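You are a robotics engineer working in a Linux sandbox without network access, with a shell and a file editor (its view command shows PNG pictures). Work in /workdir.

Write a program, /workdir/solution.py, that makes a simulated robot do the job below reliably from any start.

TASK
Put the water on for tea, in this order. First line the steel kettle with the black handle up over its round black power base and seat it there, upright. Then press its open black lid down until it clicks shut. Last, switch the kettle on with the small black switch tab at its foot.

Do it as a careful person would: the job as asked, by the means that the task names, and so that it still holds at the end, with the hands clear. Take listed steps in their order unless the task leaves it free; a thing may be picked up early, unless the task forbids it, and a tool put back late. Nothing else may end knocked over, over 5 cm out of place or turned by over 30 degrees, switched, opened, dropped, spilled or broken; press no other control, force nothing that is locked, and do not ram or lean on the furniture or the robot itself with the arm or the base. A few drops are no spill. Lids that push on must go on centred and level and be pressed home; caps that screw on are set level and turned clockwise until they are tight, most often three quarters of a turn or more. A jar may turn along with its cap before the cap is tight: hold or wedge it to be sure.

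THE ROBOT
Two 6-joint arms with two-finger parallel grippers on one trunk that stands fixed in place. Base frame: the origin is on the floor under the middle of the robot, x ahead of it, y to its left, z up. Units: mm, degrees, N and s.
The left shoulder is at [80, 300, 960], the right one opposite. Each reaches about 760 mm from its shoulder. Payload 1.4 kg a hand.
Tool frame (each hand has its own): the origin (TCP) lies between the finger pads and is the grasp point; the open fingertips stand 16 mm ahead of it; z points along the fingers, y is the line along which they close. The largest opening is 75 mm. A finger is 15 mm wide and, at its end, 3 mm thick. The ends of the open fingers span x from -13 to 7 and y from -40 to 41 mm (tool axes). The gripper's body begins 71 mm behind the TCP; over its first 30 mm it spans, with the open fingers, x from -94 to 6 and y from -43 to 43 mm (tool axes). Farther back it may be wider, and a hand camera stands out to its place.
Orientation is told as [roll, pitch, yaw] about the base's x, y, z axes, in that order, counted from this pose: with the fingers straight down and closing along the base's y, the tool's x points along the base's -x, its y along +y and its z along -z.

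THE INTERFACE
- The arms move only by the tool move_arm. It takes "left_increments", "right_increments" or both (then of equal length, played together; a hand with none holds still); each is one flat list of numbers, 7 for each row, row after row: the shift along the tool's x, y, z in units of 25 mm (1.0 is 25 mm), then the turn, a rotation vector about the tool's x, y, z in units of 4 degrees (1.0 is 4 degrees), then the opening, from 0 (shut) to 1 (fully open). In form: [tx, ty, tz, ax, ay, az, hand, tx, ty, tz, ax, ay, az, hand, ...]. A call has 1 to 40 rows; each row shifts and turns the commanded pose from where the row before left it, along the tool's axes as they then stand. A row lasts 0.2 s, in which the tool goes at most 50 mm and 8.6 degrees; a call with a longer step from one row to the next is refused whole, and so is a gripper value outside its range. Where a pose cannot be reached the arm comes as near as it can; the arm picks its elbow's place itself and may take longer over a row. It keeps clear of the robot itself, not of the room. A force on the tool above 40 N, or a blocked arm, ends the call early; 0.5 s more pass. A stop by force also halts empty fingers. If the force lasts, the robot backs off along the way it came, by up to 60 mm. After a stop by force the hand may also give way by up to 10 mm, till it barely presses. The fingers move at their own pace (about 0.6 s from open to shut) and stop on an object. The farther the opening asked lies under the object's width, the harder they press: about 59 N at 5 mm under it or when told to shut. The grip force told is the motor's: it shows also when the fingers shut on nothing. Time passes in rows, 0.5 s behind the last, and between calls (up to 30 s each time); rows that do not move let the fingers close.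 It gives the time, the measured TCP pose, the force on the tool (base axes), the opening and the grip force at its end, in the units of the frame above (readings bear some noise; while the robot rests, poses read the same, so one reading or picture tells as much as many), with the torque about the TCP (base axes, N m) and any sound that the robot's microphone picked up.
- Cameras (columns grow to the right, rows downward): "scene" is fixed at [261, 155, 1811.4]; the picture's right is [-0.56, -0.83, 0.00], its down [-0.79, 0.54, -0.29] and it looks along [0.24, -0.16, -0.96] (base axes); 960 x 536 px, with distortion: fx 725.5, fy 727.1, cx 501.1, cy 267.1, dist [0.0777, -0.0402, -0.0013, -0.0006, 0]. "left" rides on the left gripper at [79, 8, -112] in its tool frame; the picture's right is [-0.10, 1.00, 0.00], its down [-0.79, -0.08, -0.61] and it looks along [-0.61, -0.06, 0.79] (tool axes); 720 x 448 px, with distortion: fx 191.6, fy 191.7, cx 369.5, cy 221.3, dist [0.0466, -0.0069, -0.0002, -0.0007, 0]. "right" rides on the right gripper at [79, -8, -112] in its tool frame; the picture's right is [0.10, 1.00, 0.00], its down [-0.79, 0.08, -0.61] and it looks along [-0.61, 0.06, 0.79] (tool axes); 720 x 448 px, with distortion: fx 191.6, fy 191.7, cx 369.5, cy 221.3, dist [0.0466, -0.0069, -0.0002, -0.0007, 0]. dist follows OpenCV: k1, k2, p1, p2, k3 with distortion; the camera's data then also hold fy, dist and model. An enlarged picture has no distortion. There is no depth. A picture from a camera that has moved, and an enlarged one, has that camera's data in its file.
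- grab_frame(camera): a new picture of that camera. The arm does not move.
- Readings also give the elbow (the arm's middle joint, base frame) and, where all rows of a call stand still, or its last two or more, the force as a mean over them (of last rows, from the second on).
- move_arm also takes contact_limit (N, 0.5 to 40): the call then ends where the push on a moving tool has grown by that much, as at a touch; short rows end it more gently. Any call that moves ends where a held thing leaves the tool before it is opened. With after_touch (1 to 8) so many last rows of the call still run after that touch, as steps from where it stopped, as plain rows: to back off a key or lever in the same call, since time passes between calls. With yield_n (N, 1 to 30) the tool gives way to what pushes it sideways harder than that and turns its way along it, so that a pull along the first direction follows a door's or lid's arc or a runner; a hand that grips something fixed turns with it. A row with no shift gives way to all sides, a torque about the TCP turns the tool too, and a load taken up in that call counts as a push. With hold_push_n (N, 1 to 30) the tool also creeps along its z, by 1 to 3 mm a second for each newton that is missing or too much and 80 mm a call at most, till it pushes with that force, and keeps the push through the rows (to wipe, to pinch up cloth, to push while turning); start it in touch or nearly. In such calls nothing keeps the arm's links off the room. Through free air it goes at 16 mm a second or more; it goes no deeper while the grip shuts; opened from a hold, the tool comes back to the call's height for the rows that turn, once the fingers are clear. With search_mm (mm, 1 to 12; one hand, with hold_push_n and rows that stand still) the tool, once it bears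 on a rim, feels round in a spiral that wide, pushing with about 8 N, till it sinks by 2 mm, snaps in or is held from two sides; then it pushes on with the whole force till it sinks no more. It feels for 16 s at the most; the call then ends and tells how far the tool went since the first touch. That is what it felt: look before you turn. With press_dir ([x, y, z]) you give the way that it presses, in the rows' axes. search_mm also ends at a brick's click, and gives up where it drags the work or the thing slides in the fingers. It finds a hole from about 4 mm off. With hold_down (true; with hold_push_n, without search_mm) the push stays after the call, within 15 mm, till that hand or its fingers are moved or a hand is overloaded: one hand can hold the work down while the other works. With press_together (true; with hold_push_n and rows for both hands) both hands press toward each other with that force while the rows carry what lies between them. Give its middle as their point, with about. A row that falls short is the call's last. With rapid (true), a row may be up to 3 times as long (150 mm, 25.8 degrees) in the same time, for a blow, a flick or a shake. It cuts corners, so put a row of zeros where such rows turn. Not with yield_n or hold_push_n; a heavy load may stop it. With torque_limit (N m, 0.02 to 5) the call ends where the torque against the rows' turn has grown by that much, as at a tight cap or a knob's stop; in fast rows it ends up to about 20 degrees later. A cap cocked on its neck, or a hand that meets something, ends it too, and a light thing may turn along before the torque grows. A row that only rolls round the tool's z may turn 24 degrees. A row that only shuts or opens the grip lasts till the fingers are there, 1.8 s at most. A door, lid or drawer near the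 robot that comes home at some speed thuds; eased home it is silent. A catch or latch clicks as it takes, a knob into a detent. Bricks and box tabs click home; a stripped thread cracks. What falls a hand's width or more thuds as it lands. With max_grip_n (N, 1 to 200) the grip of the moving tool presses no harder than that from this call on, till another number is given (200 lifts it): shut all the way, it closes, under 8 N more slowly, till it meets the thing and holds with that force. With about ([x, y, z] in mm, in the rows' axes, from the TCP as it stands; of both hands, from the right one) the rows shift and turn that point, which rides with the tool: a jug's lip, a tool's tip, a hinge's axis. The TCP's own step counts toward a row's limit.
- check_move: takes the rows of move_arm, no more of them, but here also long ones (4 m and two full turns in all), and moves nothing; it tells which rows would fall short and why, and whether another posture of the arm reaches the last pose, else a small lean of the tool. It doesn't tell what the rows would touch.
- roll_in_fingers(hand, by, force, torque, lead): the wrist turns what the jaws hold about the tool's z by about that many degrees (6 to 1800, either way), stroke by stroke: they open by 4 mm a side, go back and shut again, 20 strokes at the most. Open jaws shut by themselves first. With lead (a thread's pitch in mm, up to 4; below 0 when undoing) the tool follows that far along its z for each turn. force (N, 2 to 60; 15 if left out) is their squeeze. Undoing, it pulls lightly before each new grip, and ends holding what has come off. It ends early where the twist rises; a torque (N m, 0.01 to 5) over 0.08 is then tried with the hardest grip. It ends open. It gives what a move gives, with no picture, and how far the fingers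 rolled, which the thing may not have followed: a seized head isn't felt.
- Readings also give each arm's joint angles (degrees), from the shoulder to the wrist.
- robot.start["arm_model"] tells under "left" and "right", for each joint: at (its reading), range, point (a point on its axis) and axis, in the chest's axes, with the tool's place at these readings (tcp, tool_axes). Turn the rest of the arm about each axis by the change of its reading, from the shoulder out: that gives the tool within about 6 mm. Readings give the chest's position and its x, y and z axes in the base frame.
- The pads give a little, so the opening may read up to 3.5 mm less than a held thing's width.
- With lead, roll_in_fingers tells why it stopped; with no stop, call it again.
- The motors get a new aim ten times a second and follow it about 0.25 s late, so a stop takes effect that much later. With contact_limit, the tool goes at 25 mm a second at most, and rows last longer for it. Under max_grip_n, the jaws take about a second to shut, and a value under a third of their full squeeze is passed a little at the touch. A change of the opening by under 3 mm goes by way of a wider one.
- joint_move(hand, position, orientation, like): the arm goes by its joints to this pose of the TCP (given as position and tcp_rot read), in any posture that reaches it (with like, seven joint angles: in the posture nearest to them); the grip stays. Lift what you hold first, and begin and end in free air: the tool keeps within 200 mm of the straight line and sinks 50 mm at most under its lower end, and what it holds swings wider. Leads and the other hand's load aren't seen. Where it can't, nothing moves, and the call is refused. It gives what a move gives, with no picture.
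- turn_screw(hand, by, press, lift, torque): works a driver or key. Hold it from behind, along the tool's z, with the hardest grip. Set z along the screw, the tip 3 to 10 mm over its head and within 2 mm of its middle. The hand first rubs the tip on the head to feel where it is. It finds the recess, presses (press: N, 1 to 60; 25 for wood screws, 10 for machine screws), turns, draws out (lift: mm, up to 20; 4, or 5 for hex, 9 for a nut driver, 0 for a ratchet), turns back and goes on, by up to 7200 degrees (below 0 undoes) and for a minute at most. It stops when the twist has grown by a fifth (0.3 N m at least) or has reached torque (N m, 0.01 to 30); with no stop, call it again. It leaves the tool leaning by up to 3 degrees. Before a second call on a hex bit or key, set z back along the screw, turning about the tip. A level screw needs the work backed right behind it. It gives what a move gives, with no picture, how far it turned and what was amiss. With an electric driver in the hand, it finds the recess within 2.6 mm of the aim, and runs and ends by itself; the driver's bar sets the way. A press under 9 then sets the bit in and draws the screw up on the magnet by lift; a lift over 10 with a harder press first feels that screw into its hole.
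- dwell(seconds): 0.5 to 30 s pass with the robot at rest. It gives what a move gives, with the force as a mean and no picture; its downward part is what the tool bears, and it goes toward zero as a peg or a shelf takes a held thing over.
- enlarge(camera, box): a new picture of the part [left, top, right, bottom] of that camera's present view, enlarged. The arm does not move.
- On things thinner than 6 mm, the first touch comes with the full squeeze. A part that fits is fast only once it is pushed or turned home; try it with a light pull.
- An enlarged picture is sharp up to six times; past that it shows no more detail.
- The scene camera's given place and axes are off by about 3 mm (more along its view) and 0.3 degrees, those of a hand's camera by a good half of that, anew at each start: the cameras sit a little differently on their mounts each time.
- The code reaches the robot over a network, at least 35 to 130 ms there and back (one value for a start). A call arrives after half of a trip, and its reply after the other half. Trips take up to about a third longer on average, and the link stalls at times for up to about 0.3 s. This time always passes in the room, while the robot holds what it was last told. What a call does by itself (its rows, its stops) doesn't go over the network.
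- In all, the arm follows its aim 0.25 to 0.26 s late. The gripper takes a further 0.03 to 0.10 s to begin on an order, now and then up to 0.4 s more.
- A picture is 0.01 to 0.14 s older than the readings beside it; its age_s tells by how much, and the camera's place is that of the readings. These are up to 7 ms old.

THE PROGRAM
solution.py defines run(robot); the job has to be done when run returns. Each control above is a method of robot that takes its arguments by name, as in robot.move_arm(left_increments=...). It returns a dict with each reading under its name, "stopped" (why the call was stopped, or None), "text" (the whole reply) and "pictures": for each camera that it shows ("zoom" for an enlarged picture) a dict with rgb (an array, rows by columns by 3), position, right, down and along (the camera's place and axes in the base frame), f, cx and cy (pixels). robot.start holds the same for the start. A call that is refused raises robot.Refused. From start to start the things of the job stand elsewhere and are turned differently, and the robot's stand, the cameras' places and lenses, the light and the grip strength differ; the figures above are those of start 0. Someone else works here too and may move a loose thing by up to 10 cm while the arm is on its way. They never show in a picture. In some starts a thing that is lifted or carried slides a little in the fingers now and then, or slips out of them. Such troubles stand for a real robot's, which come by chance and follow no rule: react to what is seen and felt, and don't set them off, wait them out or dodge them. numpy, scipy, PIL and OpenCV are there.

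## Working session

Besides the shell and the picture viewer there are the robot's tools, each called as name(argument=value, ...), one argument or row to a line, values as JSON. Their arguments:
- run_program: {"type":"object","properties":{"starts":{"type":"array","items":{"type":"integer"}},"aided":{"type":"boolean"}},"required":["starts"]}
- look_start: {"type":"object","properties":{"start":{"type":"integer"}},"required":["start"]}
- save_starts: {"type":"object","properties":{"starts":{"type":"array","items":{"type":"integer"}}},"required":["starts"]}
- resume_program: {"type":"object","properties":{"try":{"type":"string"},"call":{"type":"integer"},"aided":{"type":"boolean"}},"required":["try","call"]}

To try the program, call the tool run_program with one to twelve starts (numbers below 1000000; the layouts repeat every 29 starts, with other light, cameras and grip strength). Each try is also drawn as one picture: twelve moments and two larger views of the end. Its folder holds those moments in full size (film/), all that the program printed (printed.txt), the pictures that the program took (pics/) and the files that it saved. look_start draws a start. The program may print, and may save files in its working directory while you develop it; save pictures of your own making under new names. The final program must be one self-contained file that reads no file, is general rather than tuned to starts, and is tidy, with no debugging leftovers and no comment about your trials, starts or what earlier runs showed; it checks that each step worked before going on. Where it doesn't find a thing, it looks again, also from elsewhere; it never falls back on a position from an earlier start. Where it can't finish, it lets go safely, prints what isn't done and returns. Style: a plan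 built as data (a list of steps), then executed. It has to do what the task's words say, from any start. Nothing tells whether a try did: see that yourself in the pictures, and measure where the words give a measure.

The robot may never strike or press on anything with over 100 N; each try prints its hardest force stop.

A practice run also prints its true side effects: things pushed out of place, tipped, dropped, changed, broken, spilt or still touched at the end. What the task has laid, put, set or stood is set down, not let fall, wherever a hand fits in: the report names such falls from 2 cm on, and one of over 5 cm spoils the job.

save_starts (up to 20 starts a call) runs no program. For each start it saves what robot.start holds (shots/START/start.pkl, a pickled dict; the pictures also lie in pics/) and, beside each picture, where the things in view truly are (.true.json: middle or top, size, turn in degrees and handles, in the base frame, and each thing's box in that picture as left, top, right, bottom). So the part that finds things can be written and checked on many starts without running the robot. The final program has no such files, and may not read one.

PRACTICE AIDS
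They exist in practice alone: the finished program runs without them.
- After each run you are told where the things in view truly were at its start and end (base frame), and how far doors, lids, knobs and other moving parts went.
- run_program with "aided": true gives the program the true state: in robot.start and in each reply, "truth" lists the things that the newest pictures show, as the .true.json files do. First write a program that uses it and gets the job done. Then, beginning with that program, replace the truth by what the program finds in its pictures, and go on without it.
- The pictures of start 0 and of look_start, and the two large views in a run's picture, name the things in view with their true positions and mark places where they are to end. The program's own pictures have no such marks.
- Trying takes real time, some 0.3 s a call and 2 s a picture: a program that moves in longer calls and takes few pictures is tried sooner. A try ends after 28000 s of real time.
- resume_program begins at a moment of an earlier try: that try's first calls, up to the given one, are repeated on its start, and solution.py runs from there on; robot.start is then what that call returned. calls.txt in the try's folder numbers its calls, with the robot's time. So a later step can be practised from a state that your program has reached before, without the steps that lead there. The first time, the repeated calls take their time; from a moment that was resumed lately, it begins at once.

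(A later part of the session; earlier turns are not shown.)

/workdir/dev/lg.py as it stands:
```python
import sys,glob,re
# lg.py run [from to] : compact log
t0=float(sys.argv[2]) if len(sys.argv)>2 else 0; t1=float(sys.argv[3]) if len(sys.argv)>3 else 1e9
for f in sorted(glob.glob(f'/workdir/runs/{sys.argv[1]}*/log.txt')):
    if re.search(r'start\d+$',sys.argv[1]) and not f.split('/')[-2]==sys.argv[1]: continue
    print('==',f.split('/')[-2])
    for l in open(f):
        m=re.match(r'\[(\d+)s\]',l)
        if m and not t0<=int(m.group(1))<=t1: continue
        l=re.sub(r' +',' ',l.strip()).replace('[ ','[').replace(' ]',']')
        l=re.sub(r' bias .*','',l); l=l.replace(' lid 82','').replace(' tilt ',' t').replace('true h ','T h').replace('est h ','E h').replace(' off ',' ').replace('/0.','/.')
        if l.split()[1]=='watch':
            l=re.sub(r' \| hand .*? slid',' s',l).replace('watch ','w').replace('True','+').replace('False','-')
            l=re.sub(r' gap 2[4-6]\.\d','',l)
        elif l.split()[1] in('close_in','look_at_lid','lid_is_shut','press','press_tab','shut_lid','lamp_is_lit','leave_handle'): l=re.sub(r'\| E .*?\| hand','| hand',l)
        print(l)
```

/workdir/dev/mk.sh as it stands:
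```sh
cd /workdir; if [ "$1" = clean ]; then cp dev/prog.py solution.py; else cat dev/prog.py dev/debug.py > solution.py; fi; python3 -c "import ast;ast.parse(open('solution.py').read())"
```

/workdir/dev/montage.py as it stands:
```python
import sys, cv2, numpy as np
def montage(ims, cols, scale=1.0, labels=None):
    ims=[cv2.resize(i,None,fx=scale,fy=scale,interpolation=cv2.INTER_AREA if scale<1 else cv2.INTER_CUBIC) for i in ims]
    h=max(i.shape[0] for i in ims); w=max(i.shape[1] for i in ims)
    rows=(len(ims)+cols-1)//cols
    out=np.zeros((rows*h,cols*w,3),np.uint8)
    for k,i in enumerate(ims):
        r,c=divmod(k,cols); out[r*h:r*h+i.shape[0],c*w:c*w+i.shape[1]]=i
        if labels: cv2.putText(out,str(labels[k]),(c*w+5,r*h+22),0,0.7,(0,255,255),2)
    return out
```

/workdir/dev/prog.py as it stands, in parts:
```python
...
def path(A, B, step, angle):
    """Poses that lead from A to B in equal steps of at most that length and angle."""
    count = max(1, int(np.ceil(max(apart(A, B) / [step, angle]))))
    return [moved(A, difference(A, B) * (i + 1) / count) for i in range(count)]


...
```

View /workdir/view/seated.png

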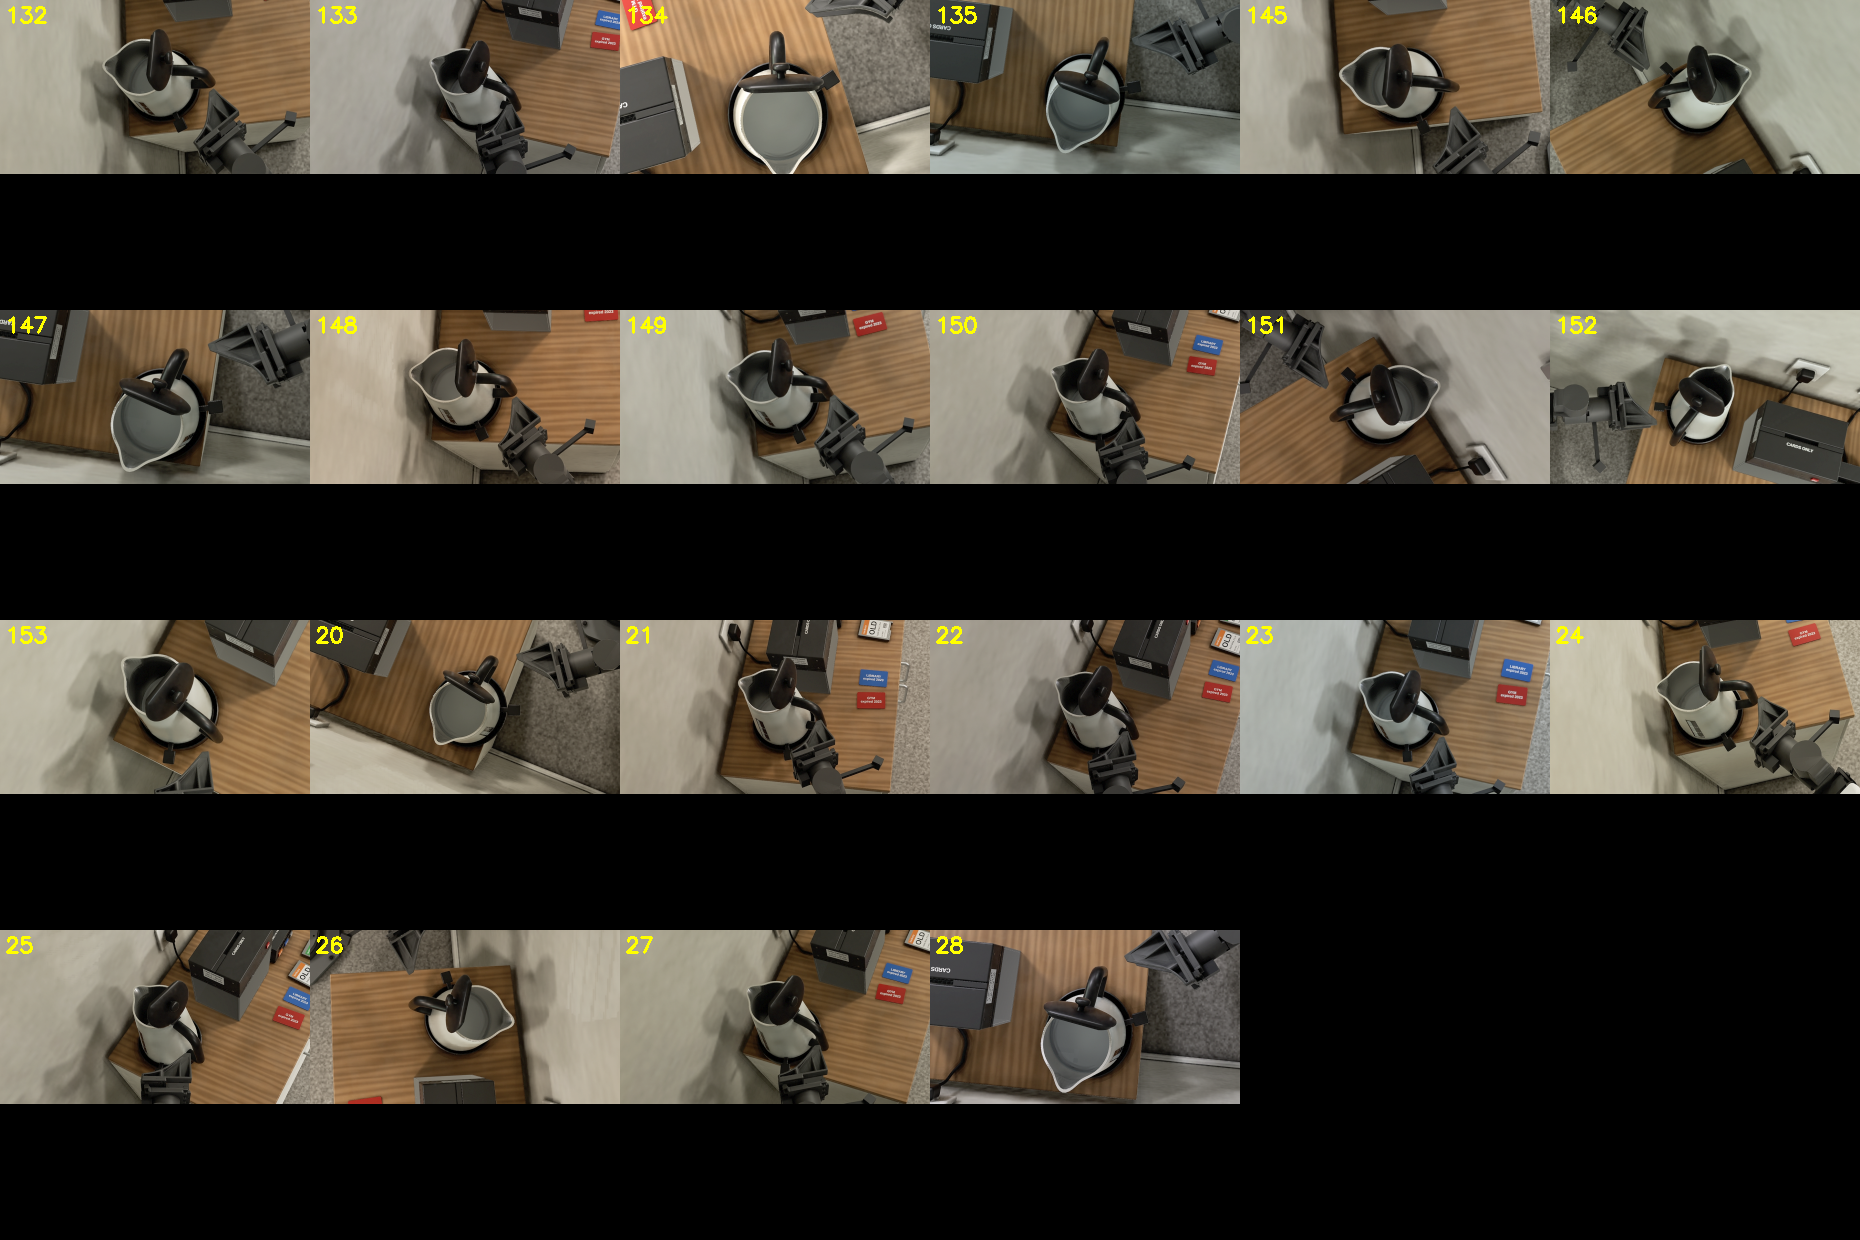

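View /workdir/runs/061_start24/film.png

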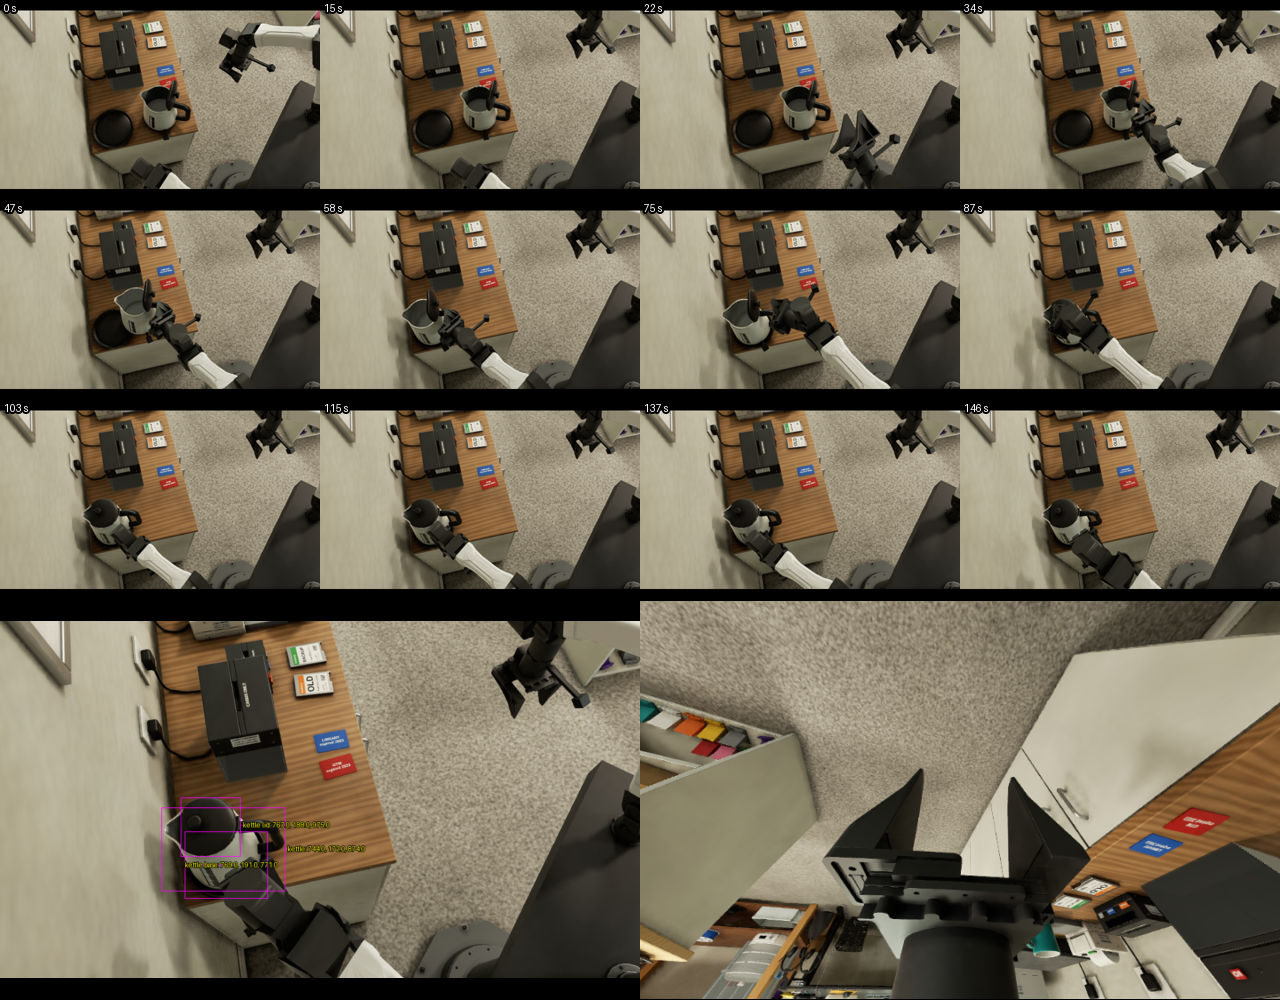

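View /workdir/runs/061_start26/film.png

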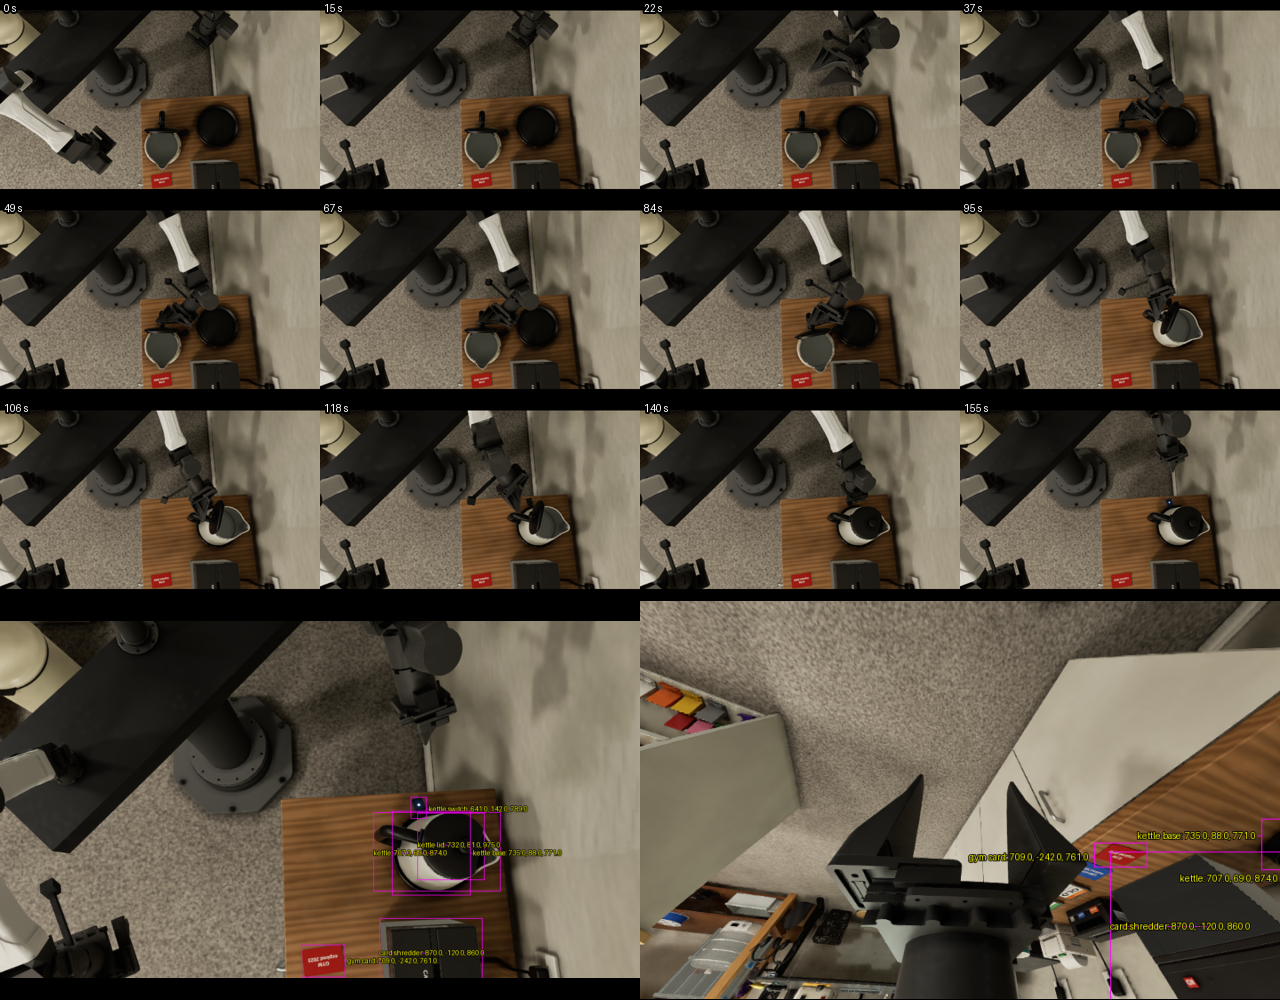

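```bash
cd /workdir && cp solution.py dev/final_v1.py && sh dev/mk.sh
```

```text
(no output)
```

run_program(
  starts=[24,26,146,151],
  aided=true,
)

```text
start 24: the program ran to its end; ended at 111 s after 111 calls; force stops 0; side effects: none; picture: runs/062_start24/film.png
truly, at the start (base frame, mm): kettle middle [595.0, 11.0, 858.0], turned -164.0 degrees; kettle base top [769.0, 191.0, 777.0], turned 42.0 degrees; kettle lid middle [574.0, 5.0, 1016.0], turned to 81.8 degrees (shut 0.0, open 82.0); kettle switch middle [545.0, 97.0, 782.0], turned to 0.0 degrees (shut 0.0, open 14.0); gym card middle [683.0, -146.0, 761.0], turned -130.0 degrees; library card middle [736.0, -199.0, 761.0], turned -135.0 degrees; kettle base middle [769.0, 191.0, 771.0], turned 132.0 degrees
truly, at the end (base frame, mm): kettle middle [744.0, 173.0, 874.0], turned -143.0 degrees; kettle lid middle [766.0, 189.0, 975.0], turned to -0.0 degrees (shut 0.0, open 82.0); kettle switch middle [667.0, 235.0, 789.0], turned to 14.0 degrees (shut 0.0, open 14.0); kettle base middle [769.0, 191.0, 771.0], turned 132.0 degrees
truly, parts that move: kettle lid turns from 0 (shut) to 82 (open) degrees: 81.8 at the start, -0 to 81.9 on the way, -0 at the end; kettle switch turns from 0 (shut) to 14 (open) degrees: 0 at the start, 0 to 14 on the way, 14 at the end; card shredder power button slides from 0 (shut) to 2 (open) mm: -0 at the start, -0 to -0 on the way, -0 at the end
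The kettle is on its base, shut and switched on.

start 26: the program ran to its end; ended at 222 s after 214 calls; force stops 0; side effects: none; picture: runs/062_start26/film.png
truly, at the start (base frame, mm): kettle middle [596.0, -109.0, 858.0], turned 133.0 degrees; kettle base top [735.0, 88.0, 777.0], turned -67.0 degrees; kettle lid middle [581.0, -93.0, 1016.0], turned to 81.8 degrees (shut 0.0, open 82.0); kettle switch middle [651.0, -26.0, 782.0], turned to 0.0 degrees (shut 0.0, open 14.0); gym card middle [709.0, -242.0, 761.0], turned -130.0 degrees; library card middle [762.0, -295.0, 761.0], turned -135.0 degrees; kettle base middle [735.0, 88.0, 771.0], turned 23.0 degrees
truly, at the end (base frame, mm): kettle middle [708.0, 72.0, 874.0], turned -151.0 degrees; kettle lid middle [733.0, 85.0, 975.0], turned to -0.0 degrees (shut 0.0, open 82.0); kettle switch middle [641.0, 144.0, 789.0], turned to 14.0 degrees (shut 0.0, open 14.0); kettle base middle [735.0, 88.0, 771.0], turned 23.0 degrees; gym card middle [709.0, -242.0, 761.0], turned -130.0 degrees; card shredder middle [870.0, -120.0, 860.0], turned -45.0 degrees
truly, parts that move: kettle lid turns from 0 (shut) to 82 (open) degrees: 81.8 at the start, -0 to 81.9 on the way, -0 at the end; kettle switch turns from 0 (shut) to 14 (open) degrees: 0 at the start, 0 to 14 on the way, 14 at the end; card shredder power button slides from 0 (shut) to 2 (open) mm: -0 at the start, -0 to -0 on the way, -0 at the end
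While trying to seat the kettle on its base: the kettle has slid in the fingers.
While trying to seat the kettle on its base: the kettle is out of reach.
While trying to seat the kettle on its base: the kettle is out of reach.
While trying to seat the kettle on its base: the kettle is out of reach.
While trying to seat the kettle on its base: the kettle is out of reach.
The kettle is on its base, shut and switched on.

start 146: the program ran to its end; ended at 111 s after 121 calls; force stops 0; side effects: none; picture: runs/062_start146/film.png
truly, at the start (base frame, mm): kettle middle [494.0, -86.0, 858.0], turned -135.0 degrees; kettle base top [718.0, 118.0, 777.0], turned 172.0 degrees; kettle lid middle [479.0, -102.0, 1016.0], turned to 81.8 degrees (shut 0.0, open 82.0); kettle switch middle [409.0, -35.0, 782.0], turned to 0.0 degrees (shut 0.0, open 14.0); gym card middle [612.0, -216.0, 761.0], turned -130.0 degrees; library card middle [665.0, -269.0, 761.0], turned -135.0 degrees; kettle base middle [718.0, 118.0, 771.0], turned -98.0 degrees
truly, at the end (base frame, mm): kettle middle [691.0, 102.0, 874.0], turned -150.0 degrees; kettle lid middle [715.0, 115.0, 975.0], turned to -0.0 degrees (shut 0.0, open 82.0); kettle switch middle [623.0, 173.0, 789.0], turned to 14.0 degrees (shut 0.0, open 14.0); kettle base middle [718.0, 118.0, 771.0], turned -98.0 degrees; gym card middle [612.0, -216.0, 761.0], turned -130.0 degrees; library card middle [665.0, -269.0, 761.0], turned -135.0 degrees
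truly, parts that move: kettle lid turns from 0 (shut) to 82 (open) degrees: 81.8 at the start, -0 to 81.9 on the way, -0 at the end; kettle switch turns from 0 (shut) to 14 (open) degrees: 0 at the start, 0 to 14 on the way, 14 at the end; card shredder power button slides from 0 (shut) to 2 (open) mm: -0 at the start, -0 to -0 on the way, -0 at the end
The kettle is on its base, shut and switched on.

start 151: the program ran to its end; ended at 123 s after 112 calls; force stops 0; side effects: none; picture: runs/062_start151/film.png
truly, at the start (base frame, mm): kettle middle [509.0, -57.0, 858.0], turned -135.0 degrees; kettle base top [727.0, 113.0, 777.0], turned -133.0 degrees; kettle lid middle [494.0, -73.0, 1016.0], turned to 81.8 degrees (shut 0.0, open 82.0); kettle switch middle [424.0, -6.0, 782.0], turned to 0.0 degrees (shut 0.0, open 14.0); gym card middle [626.0, -187.0, 761.0], turned -130.0 degrees; library card middle [680.0, -240.0, 761.0], turned -135.0 degrees; kettle base middle [727.0, 113.0, 771.0], turned -43.0 degrees; card shredder power button middle [787.0, -217.0, 930.0], slid to -0.0 (shut 0.0, open 2.0); card shredder middle [799.0, -120.0, 860.0], turned -45.0 degrees
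truly, at the end (base frame, mm): kettle middle [698.0, 98.0, 874.0], turned -150.0 degrees; kettle lid middle [722.0, 111.0, 975.0], turned to -0.0 degrees (shut 0.0, open 82.0); kettle switch middle [630.0, 169.0, 789.0], turned to 14.0 degrees (shut 0.0, open 14.0); kettle base middle [727.0, 113.0, 771.0], turned -43.0 degrees; gym card middle [626.0, -187.0, 761.0], turned -130.0 degrees; library card middle [680.0, -240.0, 761.0], turned -135.0 degrees; card shredder middle [799.0, -120.0, 860.0], turned -45.0 degrees; old drive middle [764.0, -354.0, 765.0], turned -50.0 degrees
truly, parts that move: kettle lid turns from 0 (shut) to 82 (open) degrees: 81.8 at the start, -0 to 81.9 on the way, -0 at the end; kettle switch turns from 0 (shut) to 14 (open) degrees: 0 at the start, 0 to 14 on the way, 14 at the end; card shredder power button slides from 0 (shut) to 2 (open) mm: -0 at the start, -0 to -0 on the way, -0 at the end
The kettle is on its base, shut and switched on.
```

```bash
cd /workdir && python3 dev/lg.py 062_start24 65 2000 | cut -c1-200;  python3 dev/lg.py 062_start26 0 2000 | cut -c1-200; python3 dev/lg.py 062_start146 65 2000 | cut -c1-200; python3 dev/lg.py 062_start151 0 2000 | cut -c1-200
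```

```text
== 062_start24
[65s] leave_handle K92/.93 | T h16 t0.1 [-0.2 0.9] | hand [163.6 -65.8 197.]
[65s] is_seated True K100/.95 K160/.99 B39/.93 | T h16 t0.1 [-0.2 0.9] | E h16 t0.0/.4 [0.3 2.3] | hand [160.1 -71.9 196.5]
[74s] close_in K128/1.00 K125/.99 K125/.99 | T h16 t0.1 [-0.2 0.9] | hand [127.3 -6.4 283.1]
[77s] reply ['heard: click']
[86s] press | T h16 t0.1 [-0.2 0.9] lid -0 | hand [-10.1 -8.1 257.8]
[88s] shut_lid | T h16 t0.1 [-0.2 0.9] lid -0 | hand [125.5 -5. 303.9]
[88s] lid_is_shut True K133/1.00 LID=0 | T h16 t0.1 [-0.2 0.9] lid -0 | hand [119.9 -6.7 304.7]
[102s] close_in K92/.90 K73/.89 K67/.86 K72/.88 | T h16 t0.1 [-0.2 0.9] lid -0 | hand [65.5 -112.8 74.4]
[104s] close_in K65/.88 | T h16 t0.1 [-0.2 0.9] lid -0 | hand [61.6 -108.4 52.2]
[107s] reply ['heard: click']
[108s] press | T h16 t0.1 [-0.2 0.9] lid -0 | hand [61.8 -106.3 61.3]
[108s] press_tab | T h16 t0.1 [-0.2 0.9] lid -0 | hand [61.8 -106.3 61.3]
[108s] lamp_is_lit True K68/.84 | T h16 t0.1 [-0.2 0.9] lid -0 | hand [59.8 -108.1 60.6]
[111s] real 186 cpu 27
== 062_start26
[1s] survey K88/.95 B70/.78 | T h-0 t0.1 [-117.8 -220.1] | E h0 t0.5/.0 [-119.2 -218.4]
[1s] survey K91/.94 K86/.92 b75/.83 | T h-0 t0.1 [-117.8 -220.1] | E h11 t0.5/.0 [-119.7 -222.3]
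[19s] survey K83/.90 K87/.94 b74/.82 | T h-0 t0.1 [-117.8 -220.1] | E h15 t0.6/.0 [-119.9 -222.6]
[24s] approach | T h-0 t0.1 [-117.8 -220.1] | E h15 t0.6/.0 [-119.9 -222.6] grasp [0] q [11. 65. 46. 28. 14. 34.]
[30s] close_in K112/.96 K96/.91 K99/.88 | T h-0 t0.1 [-117.8 -220.1] | hand [136.7 -37.3 190.1]
[45s] close_in K84/.77 K84/.77 K84/.77 K78/.74 K78/.74 K78/.74 K79/.74 K79/.74 K79/.74 | T h-0 t0.1 [-117.8 -220.1] | hand [111.8 -12.8 182.4]
[53s] close_in K76/.74 K76/.74 K74/.78 | T h-0 t0.1 [-117.8 -220.1] | hand [96.8 -1.3 180.8]
[58s] take_handle K77/.73 K77/.73 K77/.73 K61/.90 K62/.91 | T h-0 t0.1 [-118.3 -220.3] | E h0 t0.0/.0 [-118.8 -221.8] | hand [94.8 -3.1 178.8] slid [-1.3 1.1 -0.4] gap 25.4 F 52.5
[67s] lift_kettle | T h11 t1.2 [-111.6 -221.] | E h21 t2.4/.0 [-108.2 -224.] | hand [91.3 -5.7 196.1] slid [-1.3 1.1 -0.4] gap 25.4 F 52.0
[67s] w+ K82/.77 K82/.77 K82/.77 K105/.97 b49/.65 | T h11 t1.3 [-111.7 -221.2] | E h11 t1.4/.0 [-111.5 -220.5] s [-1.4 1.6 -0.6] F 52.0
[72s] w+ K79/.77 K79/.77 K79/.77 K102/.88 b38/.54 | T h57 t3.7 [-96.8 -227.7] | E h55 t4.0/.0 [-96.8 -226.3] s [-1.5 1.7 -0.4] F 52.1
[77s] w+ K85/.86 K108/1.00 b39/.57 | T h17 t2.2 [-79.2 -189.3] | E h16 t1.8/.0 [-79. -189.] s [-1.1 0.7 -0.3] F 51.7
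[78s] w+ K90/.88 K105/.95 b40/.56 | T h35 t0.5 [-79.4 -192.] | E h30 t0.2/.0 [-80.1 -192.1] s [-1.3 1.5 -0.2] F 51.8
[80s] carry_kettle TROUBLE the kettle has slid in the fingers K34/.39 K66/.94 LID=0 K49/.50 K97/.89 | T h58 t21.1 [-120.5 -148.4] lid -0 | E h56 t20.4/.0 [-120.4 -147.4] | hand [101.8 -0.5 170.4] slid
[80s] wK34/.49 K74/.89 K98/.88 | T h57 t21.1 [-120.3 -147.6] lid -0 | E h55 t20.5/.0 [-121. -147.2] s [-7.2 29.4 1.5] gap 43.0 F 5.5
[80s] wK75/.89 K94/.88 | T h57 t21.2 [-120.5 -147.5] lid -0 | E h55 t20.4/.0 [-120.9 -146.9] s [-7.2 29.5 1.5] gap 43.0 F 5.5
[102s] leave_handle K88/.99 K73/.95 | T h-0 t0.3 [-102.9 -150.7] lid -0 | hand [165. -64.3 197.5]
[102s] put_down | T h-0 t0.3 [-102.9 -150.7] lid -0 | E h5 t0.7/.0 [-100. -152.1] | hand [165. -64.3 197.5]
[105s] let_go | T h-0 t0.3 [-102.9 -150.7] lid -0 | E h5 t0.7/.0 [-100. -152.1] | hand [165.4 -63.8 196.7]
[105s] survey K101/.95 b65/.72 | T h-0 t0.3 [-102.9 -150.7] lid -0 | E h-4 t0.5/.0 [-103.5 -152.] | hand [165.4 -63.8 196.7]
[105s] is_seated False | T h-0 t0.3 [-102.9 -150.7] lid -0 | E h-4 t0.5/.0 [-103.5 -152.] | hand [173.9 -48. 209.5]
[106s] survey K100/.94 b69/.77 | T h-0 t0.3 [-102.9 -150.7] lid -0 | E h-4 t0.5/.0 [-103.6 -152.2] | hand [173.9 -48. 209.5]
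[106s] lift_lid TROUBLE the kettle is out of reach | T h-0 t0.3 [-102.9 -150.7] lid -0 | E h-4 t0.5/.0 [-103.6 -152.2] | hand [173.9 -48. 209.5]
[111s] let_go | T h-0 t0.3 [-102.9 -150.7] lid -0 | E h-4 t0.5/.0 [-103.6 -152.2] | hand [174.1 -47.2 209.5]
[111s] survey K101/.95 b66/.73 | T h-0 t0.3 [-102.9 -150.7] lid -0 | E h-4 t0.5/.0 [-103.5 -152.1] | hand [174.1 -47.2 209.5]
[111s] is_seated False | T h-0 t0.3 [-102.9 -150.7] lid -0 | E h-4 t0.5/.0 [-103.5 -152.1] | hand [174.1 -47.2 209.5]
[112s] survey K100/.94 b70/.78 | T h-0 t0.3 [-102.9 -150.7] lid -0 | E h-4 t0.5/.0 [-103.6 -152.2] | hand [174.1 -47.2 209.5]
[112s] lift_lid TROUBLE the kettle is out of reach | T h-0 t0.3 [-102.9 -150.7] lid -0 | E h-4 t0.5/.0 [-103.6 -152.2] | hand [174.1 -47.2 209.4]
[116s] let_go | T h-0 t0.3 [-102.9 -150.7] lid -0 | E h-4 t0.5/.0 [-103.6 -152.2] | hand [174.1 -46.4 209.4]
[116s] survey K100/.94 b68/.76 | T h-0 t0.3 [-102.9 -150.7] lid -0 | E h-4 t0.5/.0 [-103.6 -152.1] | hand [174.1 -46.4 209.4]
[116s] is_seated False | T h-0 t0.3 [-102.9 -150.7] lid -0 | E h-4 t0.5/.0 [-103.6 -152.1] | hand [174.1 -46.4 209.5]
[118s] survey K100/.94 b73/.81 | T h-0 t0.3 [-102.9 -150.7] lid -0 | E h-4 t0.5/.0 [-103.7 -152.2] | hand [174.1 -46.4 209.5]
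[118s] lift_lid TROUBLE the kettle is out of reach | T h-0 t0.3 [-102.9 -150.7] lid -0 | E h-4 t0.5/.0 [-103.7 -152.2] | hand [174.1 -46.4 209.5]
[122s] let_go | T h-0 t0.3 [-102.9 -150.7] lid -0 | E h-4 t0.5/.0 [-103.7 -152.2] | hand [174. -46. 209.4]
[122s] survey K101/.95 b67/.74 | T h-0 t0.3 [-102.9 -150.7] lid -0 | E h-4 t0.5/.0 [-103.5 -152.] | hand [174. -46. 209.4]
[122s] is_seated False | T h-0 t0.3 [-102.9 -150.7] lid -0 | E h-4 t0.5/.0 [-103.5 -152.] | hand [174. -46. 209.3]
[123s] survey K101/.95 b68/.76 | T h-0 t0.3 [-102.9 -150.7] lid -0 | E h-4 t0.5/.0 [-103.6 -152.1] | hand [174. -46. 209.3]
[123s] lift_lid TROUBLE the kettle is out of reach | T h-0 t0.3 [-102.9 -150.7] lid -0 | E h-4 t0.5/.0 [-103.6 -152.1] | hand [174. -46. 209.4]
[128s] let_go | T h-0 t0.3 [-102.9 -150.7] lid -0 | E h-4 t0.5/.0 [-103.6 -152.1] | hand [174. -45.8 209.4]
[128s] survey K100/.94 b66/.73 | T h-0 t0.3 [-102.9 -150.7] lid -0 | E h-4 t0.5/.0 [-103.5 -152.] | hand [174. -45.8 209.4]
[128s] is_seated False | T h-0 t0.3 [-102.9 -150.7] lid -0 | E h-4 t0.5/.0 [-103.5 -152.] | hand [174. -45.8 209.3]
[129s] survey K100/.94 b72/.80 | T h-0 t0.3 [-102.9 -150.7] lid -0 | E h-4 t0.5/.0 [-103.6 -152.2] | hand [174. -45.8 209.3]
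[131s] survey K101/.95 b68/.76 | T h-0 t0.3 [-102.9 -150.7] lid -0 | E h-4 t0.5/.0 [-103.5 -152.1] | hand [179.8 -60.2 319.4]
[133s] approach | T h-0 t0.3 [-102.9 -150.7] lid -0 | E h-4 t0.5/.0 [-103.5 -152.1] | hand [164.5 -63.8 191.8] grasp [0] q [11. 35. 110. -36. 35. 64.]
[138s] close_in K87/.96 K80/.96 K86/.96 | T h-0 t0.3 [-102.9 -150.7] lid -0 | hand [135.1 -36.6 188.2]
[144s] close_in K80/.92 K79/.92 | T h-0 t0.3 [-102.9 -150.7] lid -0 | hand [111.1 -12.1 181.9]
[149s] close_in K74/.88 K76/.89 | T h-0 t0.3 [-102.9 -150.7] lid -0 | hand [97.9 -1.1 179.8]
[151s] take_handle K80/.92 K73/.94 | T h0 t0.2 [-102.4 -150.5] lid -0 | E h0 t0.0/.0 [-104.2 -151.9] | hand [95.8 -2.6 178.4] slid [-1. 1.4 -0.5] gap 25.6 F 52.2
[154s] lift_kettle | T h10 t0.6 [-103.4 -151.5] lid -0 | E h21 t1.6/.0 [-96.4 -151.1] | hand [92.2 -3.9 197.1] slid [-1. 1.4 -0.5] gap 25.6 F 51.8
[154s] w+ K80/.93 K91/.98 b51/.57 | T h12 t0.8 [-103.7 -150.7] lid -0 | E h12 t0.1/.0 [-104.1 -150.3] s [-1.3 2.1 -0.7] F 51.8
[156s] w+ K79/.94 K81/.90 b58/.72 | T h48 t2.1 [-89.1 -152.4] lid -0 | E h49 t2.6/.0 [-89.7 -151.4] s [-1.4 2.4 -0.7] F 51.6
[157s] w+ K80/.95 K90/.98 b48/.77 | T h38 t1.1 [-65.9 -119.4] lid -0 | E h37 t1.6/.0 [-66.1 -118.5] s [-1.5 2.6 -0.8] F 52.1
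[159s] w+ K79/.93 K93/.99 b44/.80 | T h33 t1.3 [-49.7 -85.1] lid -0 | E h30 t1.3/.0 [-49.4 -84.2] s [-1.5 2.6 -0.9] F 52.2
[160s] w+ K80/.94 K96/.97 b42/.81 | T h36 t1.3 [-35.1 -56.5] lid -0 | E h32 t0.9/.0 [-34.9 -55.5] s [-1.6 2.9 -1.] F 52.4
[162s] w+ K79/.91 K106/.99 B26/.87 | T h44 t0.7 [-16.8 -31.4] lid -0 | E h41 t0.6/.4 [-17.4 -30.] s [-1.5 2.7 -0.9] F 51.9
[163s] w+ K78/.89 K99/.96 B39/.95 | T h38 t2.3 [-1.2 -4.8] lid -0 | E h39 t1.8/.4 [-1.6 -5.] s [-0.1 3.6 3.5] F 51.9
[165s] w+ K78/.87 K98/.98 B42/.95 | T h18 t1.4 [-2.6 -0.9] lid -0 | E h21 t1.0/.8 [-3.1 -1.5] s [-0. 3.9 3.5] F 52.1
[166s] w+ K77/.88 K95/.98 B41/.95 | T h23 t0.8 [0.1 -1.3] lid -0 | E h22 t0.9/.5 [-1.9 -0.8] s [-0.2 3.7 3.6] F 51.8
[166s] carry_kettle | T h23 t0.8 [0.1 -1.3] lid -0 | E h22 t0.9/.5 [-1.9 -0.8] | hand [95.4 -1.9 177.1] slid [-0.2 3.7 3.6] gap 25.8 F 51.8
[174s] set_down | T h16 t0.2 [1.7 -2.] lid -0 | E h7 t0.4/.5 [-3. -1.] | hand [95.4 -1.9 177.1]
[177s] leave_handle K82/.94 | T h16 t0.2 [1.7 -2.] lid -0 | hand [162.8 -66.2 196.]
[177s] is_seated True K86/.97 K114/.96 B44/.98 | T h16 t0.2 [1.7 -2.] lid -0 | E h16 t0.0/.5 [2.4 -0.4] | hand [167.5 -68.2 192.8]
[185s] close_in K125/.97 K119/.95 | T h16 t0.2 [1.7 -2.] lid -0 | hand [128.9 -5.3 289.4]
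[197s] reply ['stopped in row 3 (left hand): the arm was blocked (hand on something outside); the commanded pose is now the measured one']
[198s] press | T h16 t0.2 [1.2 -0.8] lid -0 | hand [-8.5 -9.6 246.1]
[199s] shut_lid | T h16 t0.2 [1.2 -0.8] lid -0 | hand [127.5 -6.7 301.9]
[199s] lid_is_shut True K128/.97 | T h16 t0.2 [1.2 -0.8] lid -0 | hand [124.2 -8. 308.4]
[210s] close_in K98/.95 K81/.95 K79/.94 | T h16 t0.2 [1.2 -0.8] lid -0 | hand [67.1 -112.8 73.8]
[216s] close_in K78/.93 K77/.92 | T h16 t0.2 [1.2 -0.8] lid -0 | hand [62.4 -107.5 51.]
[218s] reply ['heard: click']
[219s] press | T h16 t0.2 [1.2 -0.8] lid -0 | hand [62.9 -107. 58.6]
[219s] press_tab | T h16 t0.2 [1.2 -0.8] lid -0 | hand [62.9 -107. 58.6]
[219s] lamp_is_lit True K77/.92 | T h16 t0.2 [1.2 -0.8] lid -0 | hand [60.2 -109.2 57.5]
[222s] real 378 cpu 76
== 062_start146
[76s] close_in K122/1.00 K124/1.00 K123/1.00 | T h16 t0.1 [0.2 -0.9] | hand [127. -6.1 285.4]
[78s] reply ['heard: click']
[86s] press | T h16 t0.0 [0.5 -0.5] lid -0 | hand [-10.8 -6.2 244.9]
[88s] shut_lid | T h16 t0.0 [0.5 -0.5] lid -0 | hand [127.4 -8.3 321.5]
[88s] lid_is_shut True K119/.99 LID=0 | T h16 t0.0 [0.5 -0.5] lid -0 | hand [135.4 -19.5 270.8]
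[103s] close_in K55/.48 K42/.42 K125/.91 K72/.96 K77/.93 | T h16 t0.0 [0.5 -0.5] lid -0 | hand [66.8 -111.6 72.8]
[105s] close_in K75/.94 | T h16 t0.0 [0.5 -0.5] lid -0 | hand [64.5 -109. 52.2]
[107s] reply ['heard: click']
[108s] press | T h16 t0.0 [0.5 -0.5] lid -0 | hand [62.1 -107.2 57.9]
[108s] press_tab | T h16 t0.0 [0.5 -0.5] lid -0 | hand [62.1 -107.2 57.9]
[108s] lamp_is_lit True K71/.89 | T h16 t0.0 [0.5 -0.5] lid -0 | hand [63. -106.7 56.5]
[111s] real 192 cpu 31
== 062_start151
[1s] survey K115/.87 B55/.61 | T h-0 t0.1 [-196. -147.6] | E h0 t0.3/.0 [-194.4 -148.2]
[1s] survey K126/.95 K114/.86 K114/.87 b55/.61 | T h-0 t0.1 [-196. -147.6] | E h7 t0.3/.0 [-195.4 -149.2]
[25s] survey K113/.86 K113/.86 b57/.63 | T h-0 t0.1 [-196. -147.6] | E h5 t0.3/.0 [-195.6 -149.5]
[30s] approach | T h-0 t0.1 [-196. -147.6] | E h5 t0.3/.0 [-195.6 -149.5] grasp [0] q [69. 26. 117. -24. 157. 106.]
[35s] close_in K104/.98 K108/.97 | T h-0 t0.1 [-196. -147.6] | hand [135.4 -36.1 191.3]
[37s] close_in K103/.96 | T h-0 t0.1 [-196. -147.6] | hand [112. -13.7 182.4]
[38s] close_in K94/.97 | T h-0 t0.1 [-196. -147.6] | hand [97.2 0.7 179.5]
[41s] take_handle K98/.94 K90/.92 K92/.94 | T h-0 t0.0 [-196. -148.] | E h-0 t0.0/.0 [-196. -150.] | hand [96.1 -0.6 177.6] slid [-1.4 1.2 -0.4] gap 25.4 F 54.4
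[47s] lift_kettle | T h8 t1.5 [-199.3 -142.9] | E h14 t1.2/.0 [-198. -143.2] | hand [94.7 -2.7 191.2] slid [-1.4 1.2 -0.4] gap 25.3 F 54.3
[47s] w+ K99/.94 K102/.94 b53/.59 | T h8 t1.5 [-199.3 -142.9] | E h8 t1.2/.0 [-198. -144.1] s [-1.5 1.8 -0.5] F 54.3
[48s] w+ K101/.94 K105/.95 b55/.61 | T h39 t0.9 [-197.7 -141.1] | E h39 t0.6/.0 [-196.6 -142.] s [-1.5 1.8 -0.5] F 55.1
[50s] w+ K100/.92 K106/.95 b52/.58 | T h37 t0.8 [-169.5 -115.9] | E h36 t0.6/.0 [-168.3 -116.] s [-1.5 1.8 -0.5] F 54.7
[51s] w+ K96/.90 K111/.98 b40/.55 | T h38 t0.3 [-142.5 -94.8] | E h36 t0.4/.0 [-141.4 -94.8] s [-1.4 1.9 -0.5] F 54.7
[53s] w+ K98/.92 K105/1.00 b38/.59 | T h41 t0.2 [-115.3 -77.4] | E h39 t0.4/.0 [-114.1 -77.3] s [-1.5 1.9 -0.5] F 54.7
[54s] w+ K96/.91 K99/.97 b32/.55 | T h40 t0.2 [-87.6 -58.9] | E h38 t0.3/.0 [-86.8 -58.8] s [-1.5 1.8 -0.5] F 54.9
[56s] w+ K95/.90 K88/.96 b32/.67 | T h42 t0.6 [-57.8 -41.4] | E h42 t0.6/.0 [-57.6 -41.] s [-1.5 1.7 -0.5] F 54.1
[58s] w+ K99/.94 K92/.99 B19/.90 | T h39 t0.5 [-28.9 -20.8] | E h39 t0.3/.1 [-28. -21.7] s [-1.6 1.7 -0.5] F 54.4
[59s] w+ K98/.94 K101/.94 B38/.93 | T h41 t0.5 [0.6 -1.2] | E h41 t0.6/.6 [0.9 -1.4] s [-1.5 1.7 -0.5] F 53.8
[61s] w+ K99/.95 K115/.98 B38/.93 | T h23 t0.9 [-3.2 -3.2] | E h22 t1.4/.6 [-2.6 -2.4] s [-1.6 1.8 -0.5] F 54.7
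[62s] w+ K98/.95 K107/.98 B40/.93 | T h24 t0.8 [-1.8 0.3] | E h22 t1.0/.3 [-1.8 0.3] s [-1.7 1.6 -0.7] F 54.3
[62s] carry_kettle | T h24 t0.8 [-1.8 0.3] | E h22 t1.0/.3 [-1.8 0.3] | hand [96.9 -0.2 176.9] slid [-1.7 1.6 -0.7] gap 25.3 F 54.3
[70s] set_down | T h16 t0.1 [-1.4 0.7] | E h7 t1.3/.3 [-5.2 -0.2] | hand [96.9 -0.2 176.9]
[73s] leave_handle K96/.98 | T h16 t0.1 [-1.4 0.7] | hand [164.2 -64.8 197.4]
[73s] is_seated True K102/.97 K128/.96 B39/.93 | T h16 t0.1 [-1.4 0.7] | E h16 t0.0/.7 [-0.2 1.4] | hand [162.3 -68. 199.2]
[84s] close_in K128/.99 K125/1.00 | T h16 t0.1 [-1.4 0.7] | hand [129.1 -5.1 286.4]
[87s] reply ['heard: click']
[95s] press | T h16 t0.1 [-1.4 0.7] lid -0 | hand [-11.5 -5.9 262.1]
[96s] shut_lid | T h16 t0.1 [-1.4 0.7] lid -0 | hand [125.4 -3.4 308.]
[96s] lid_is_shut True K135/1.00 LID=0 | T h16 t0.1 [-1.4 0.7] lid -0 | hand [120.8 -4.9 309.4]
[106s] close_in K86/.98 K66/.92 | T h16 t0.1 [-1.4 0.7] lid -0 | hand [67.2 -112.8 75.4]
[109s] close_in K56/.76 K56/.76 K50/.82 | T h16 t0.1 [-1.4 0.7] lid -0 | hand [63.4 -105.1 49.2]
[115s] reply ['heard: click']
[116s] press | T h16 t0.1 [-1.4 0.7] lid -0 | hand [62. -104.7 61.1]
[116s] press_tab | T h16 t0.1 [-1.4 0.7] lid -0 | hand [62. -104.7 61.1]
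[116s] lamp_is_lit True K62/.79 K62/.79 K62/.79 | T h16 t0.1 [-1.4 0.7] lid -0 | hand [63.7 -104.9 62.7]
[122s] real 207 cpu 42
```

```bash
cd /workdir && grep -n "" runs/061_start24/calls.txt | sed -n 86,146p | cut -d: -f2 | tr '\n' ';'; ls runs/061_start24/pics | grep png | tail -14 | tr '\n' ' '; python3 - <<'E'
import glob,cv2,sys,numpy as np
sys.path.insert(0,'/workdir/dev')
from montage import montage
fs=sorted(glob.glob('/workdir/runs/061_start24/pics/*left.png'))[-12:]
ims=[]
for f in fs:
    im=cv2.imread(f)[110:400,220:520]; im=(255*(im/255)**.55).astype(np.uint8); ims.append(cv2.resize(im[::-1,::-1],None,fx=1.6,fy=1.6,interpolation=cv2.INTER_CUBIC))
cv2.imwrite('/workdir/view/mp.png',montage(ims,4,1.,[f[-12:-9] for f in fs]))
E
```

```text
86 90.0 s joint_move;87 91.0 s joint_move;88 92.0 s joint_move;89 93.0 s joint_move;90 94.1 s joint_move;91 95.0 s joint_move;92 95.1 s grab_frame;93 97.0 s move_arm;94 97.9 s move_arm;95 98.0 s grab_frame;96 99.5 s move_arm;97 99.7 s grab_frame;98 101.5 s move_arm;99 102.3 s move_arm;100 103.2 s move_arm;101 104.2 s move_arm;102 106.3 s move_arm;103 106.4 s grab_frame;104 108.1 s move_arm;105 109.0 s joint_move;106 109.8 s joint_move;107 110.0 s grab_frame;108 111.8 s move_arm;109 112.9 s move_arm;110 113.7 s move_arm;111 113.8 s grab_frame;112 115.3 s move_arm;113 116.1 s move_arm;114 116.9 s move_arm;115 117.1 s grab_frame;116 119.0 s move_arm;117 120.0 s move_arm;118 121.0 s move_arm;119 122.1 s move_arm;120 124.1 s move_arm;121 124.3 s grab_frame;122 126.0 s move_arm;123 126.9 s joint_move;124 127.8 s joint_move;125 127.9 s grab_frame;126 129.5 s move_arm;127 130.3 s move_arm;128 131.2 s move_arm;129 131.3 s grab_frame;130 132.6 s move_arm;131 132.7 s grab_frame;132 133.8 s move_arm;133 134.6 s move_arm;134 134.8 s grab_frame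;135 136.2 s move_arm;136 137.1 s move_arm;137 137.9 s move_arm;138 138.0 s grab_frame;139 139.1 s move_arm;140 139.2 s grab_frame;141 141.2 s move_arm;142 142.8 s move_arm;143 143.0 s grab_frame;144 144.6 s move_arm;145 145.7 s joint_move;110_left.png 112_left.png 119_left.png 124_left.png 128_left.png 133_left.png 140_left.png 144_left.png 149_left.png 151_left.png 154_left.png 159_left.png 161_left.png 164_left.png 
```

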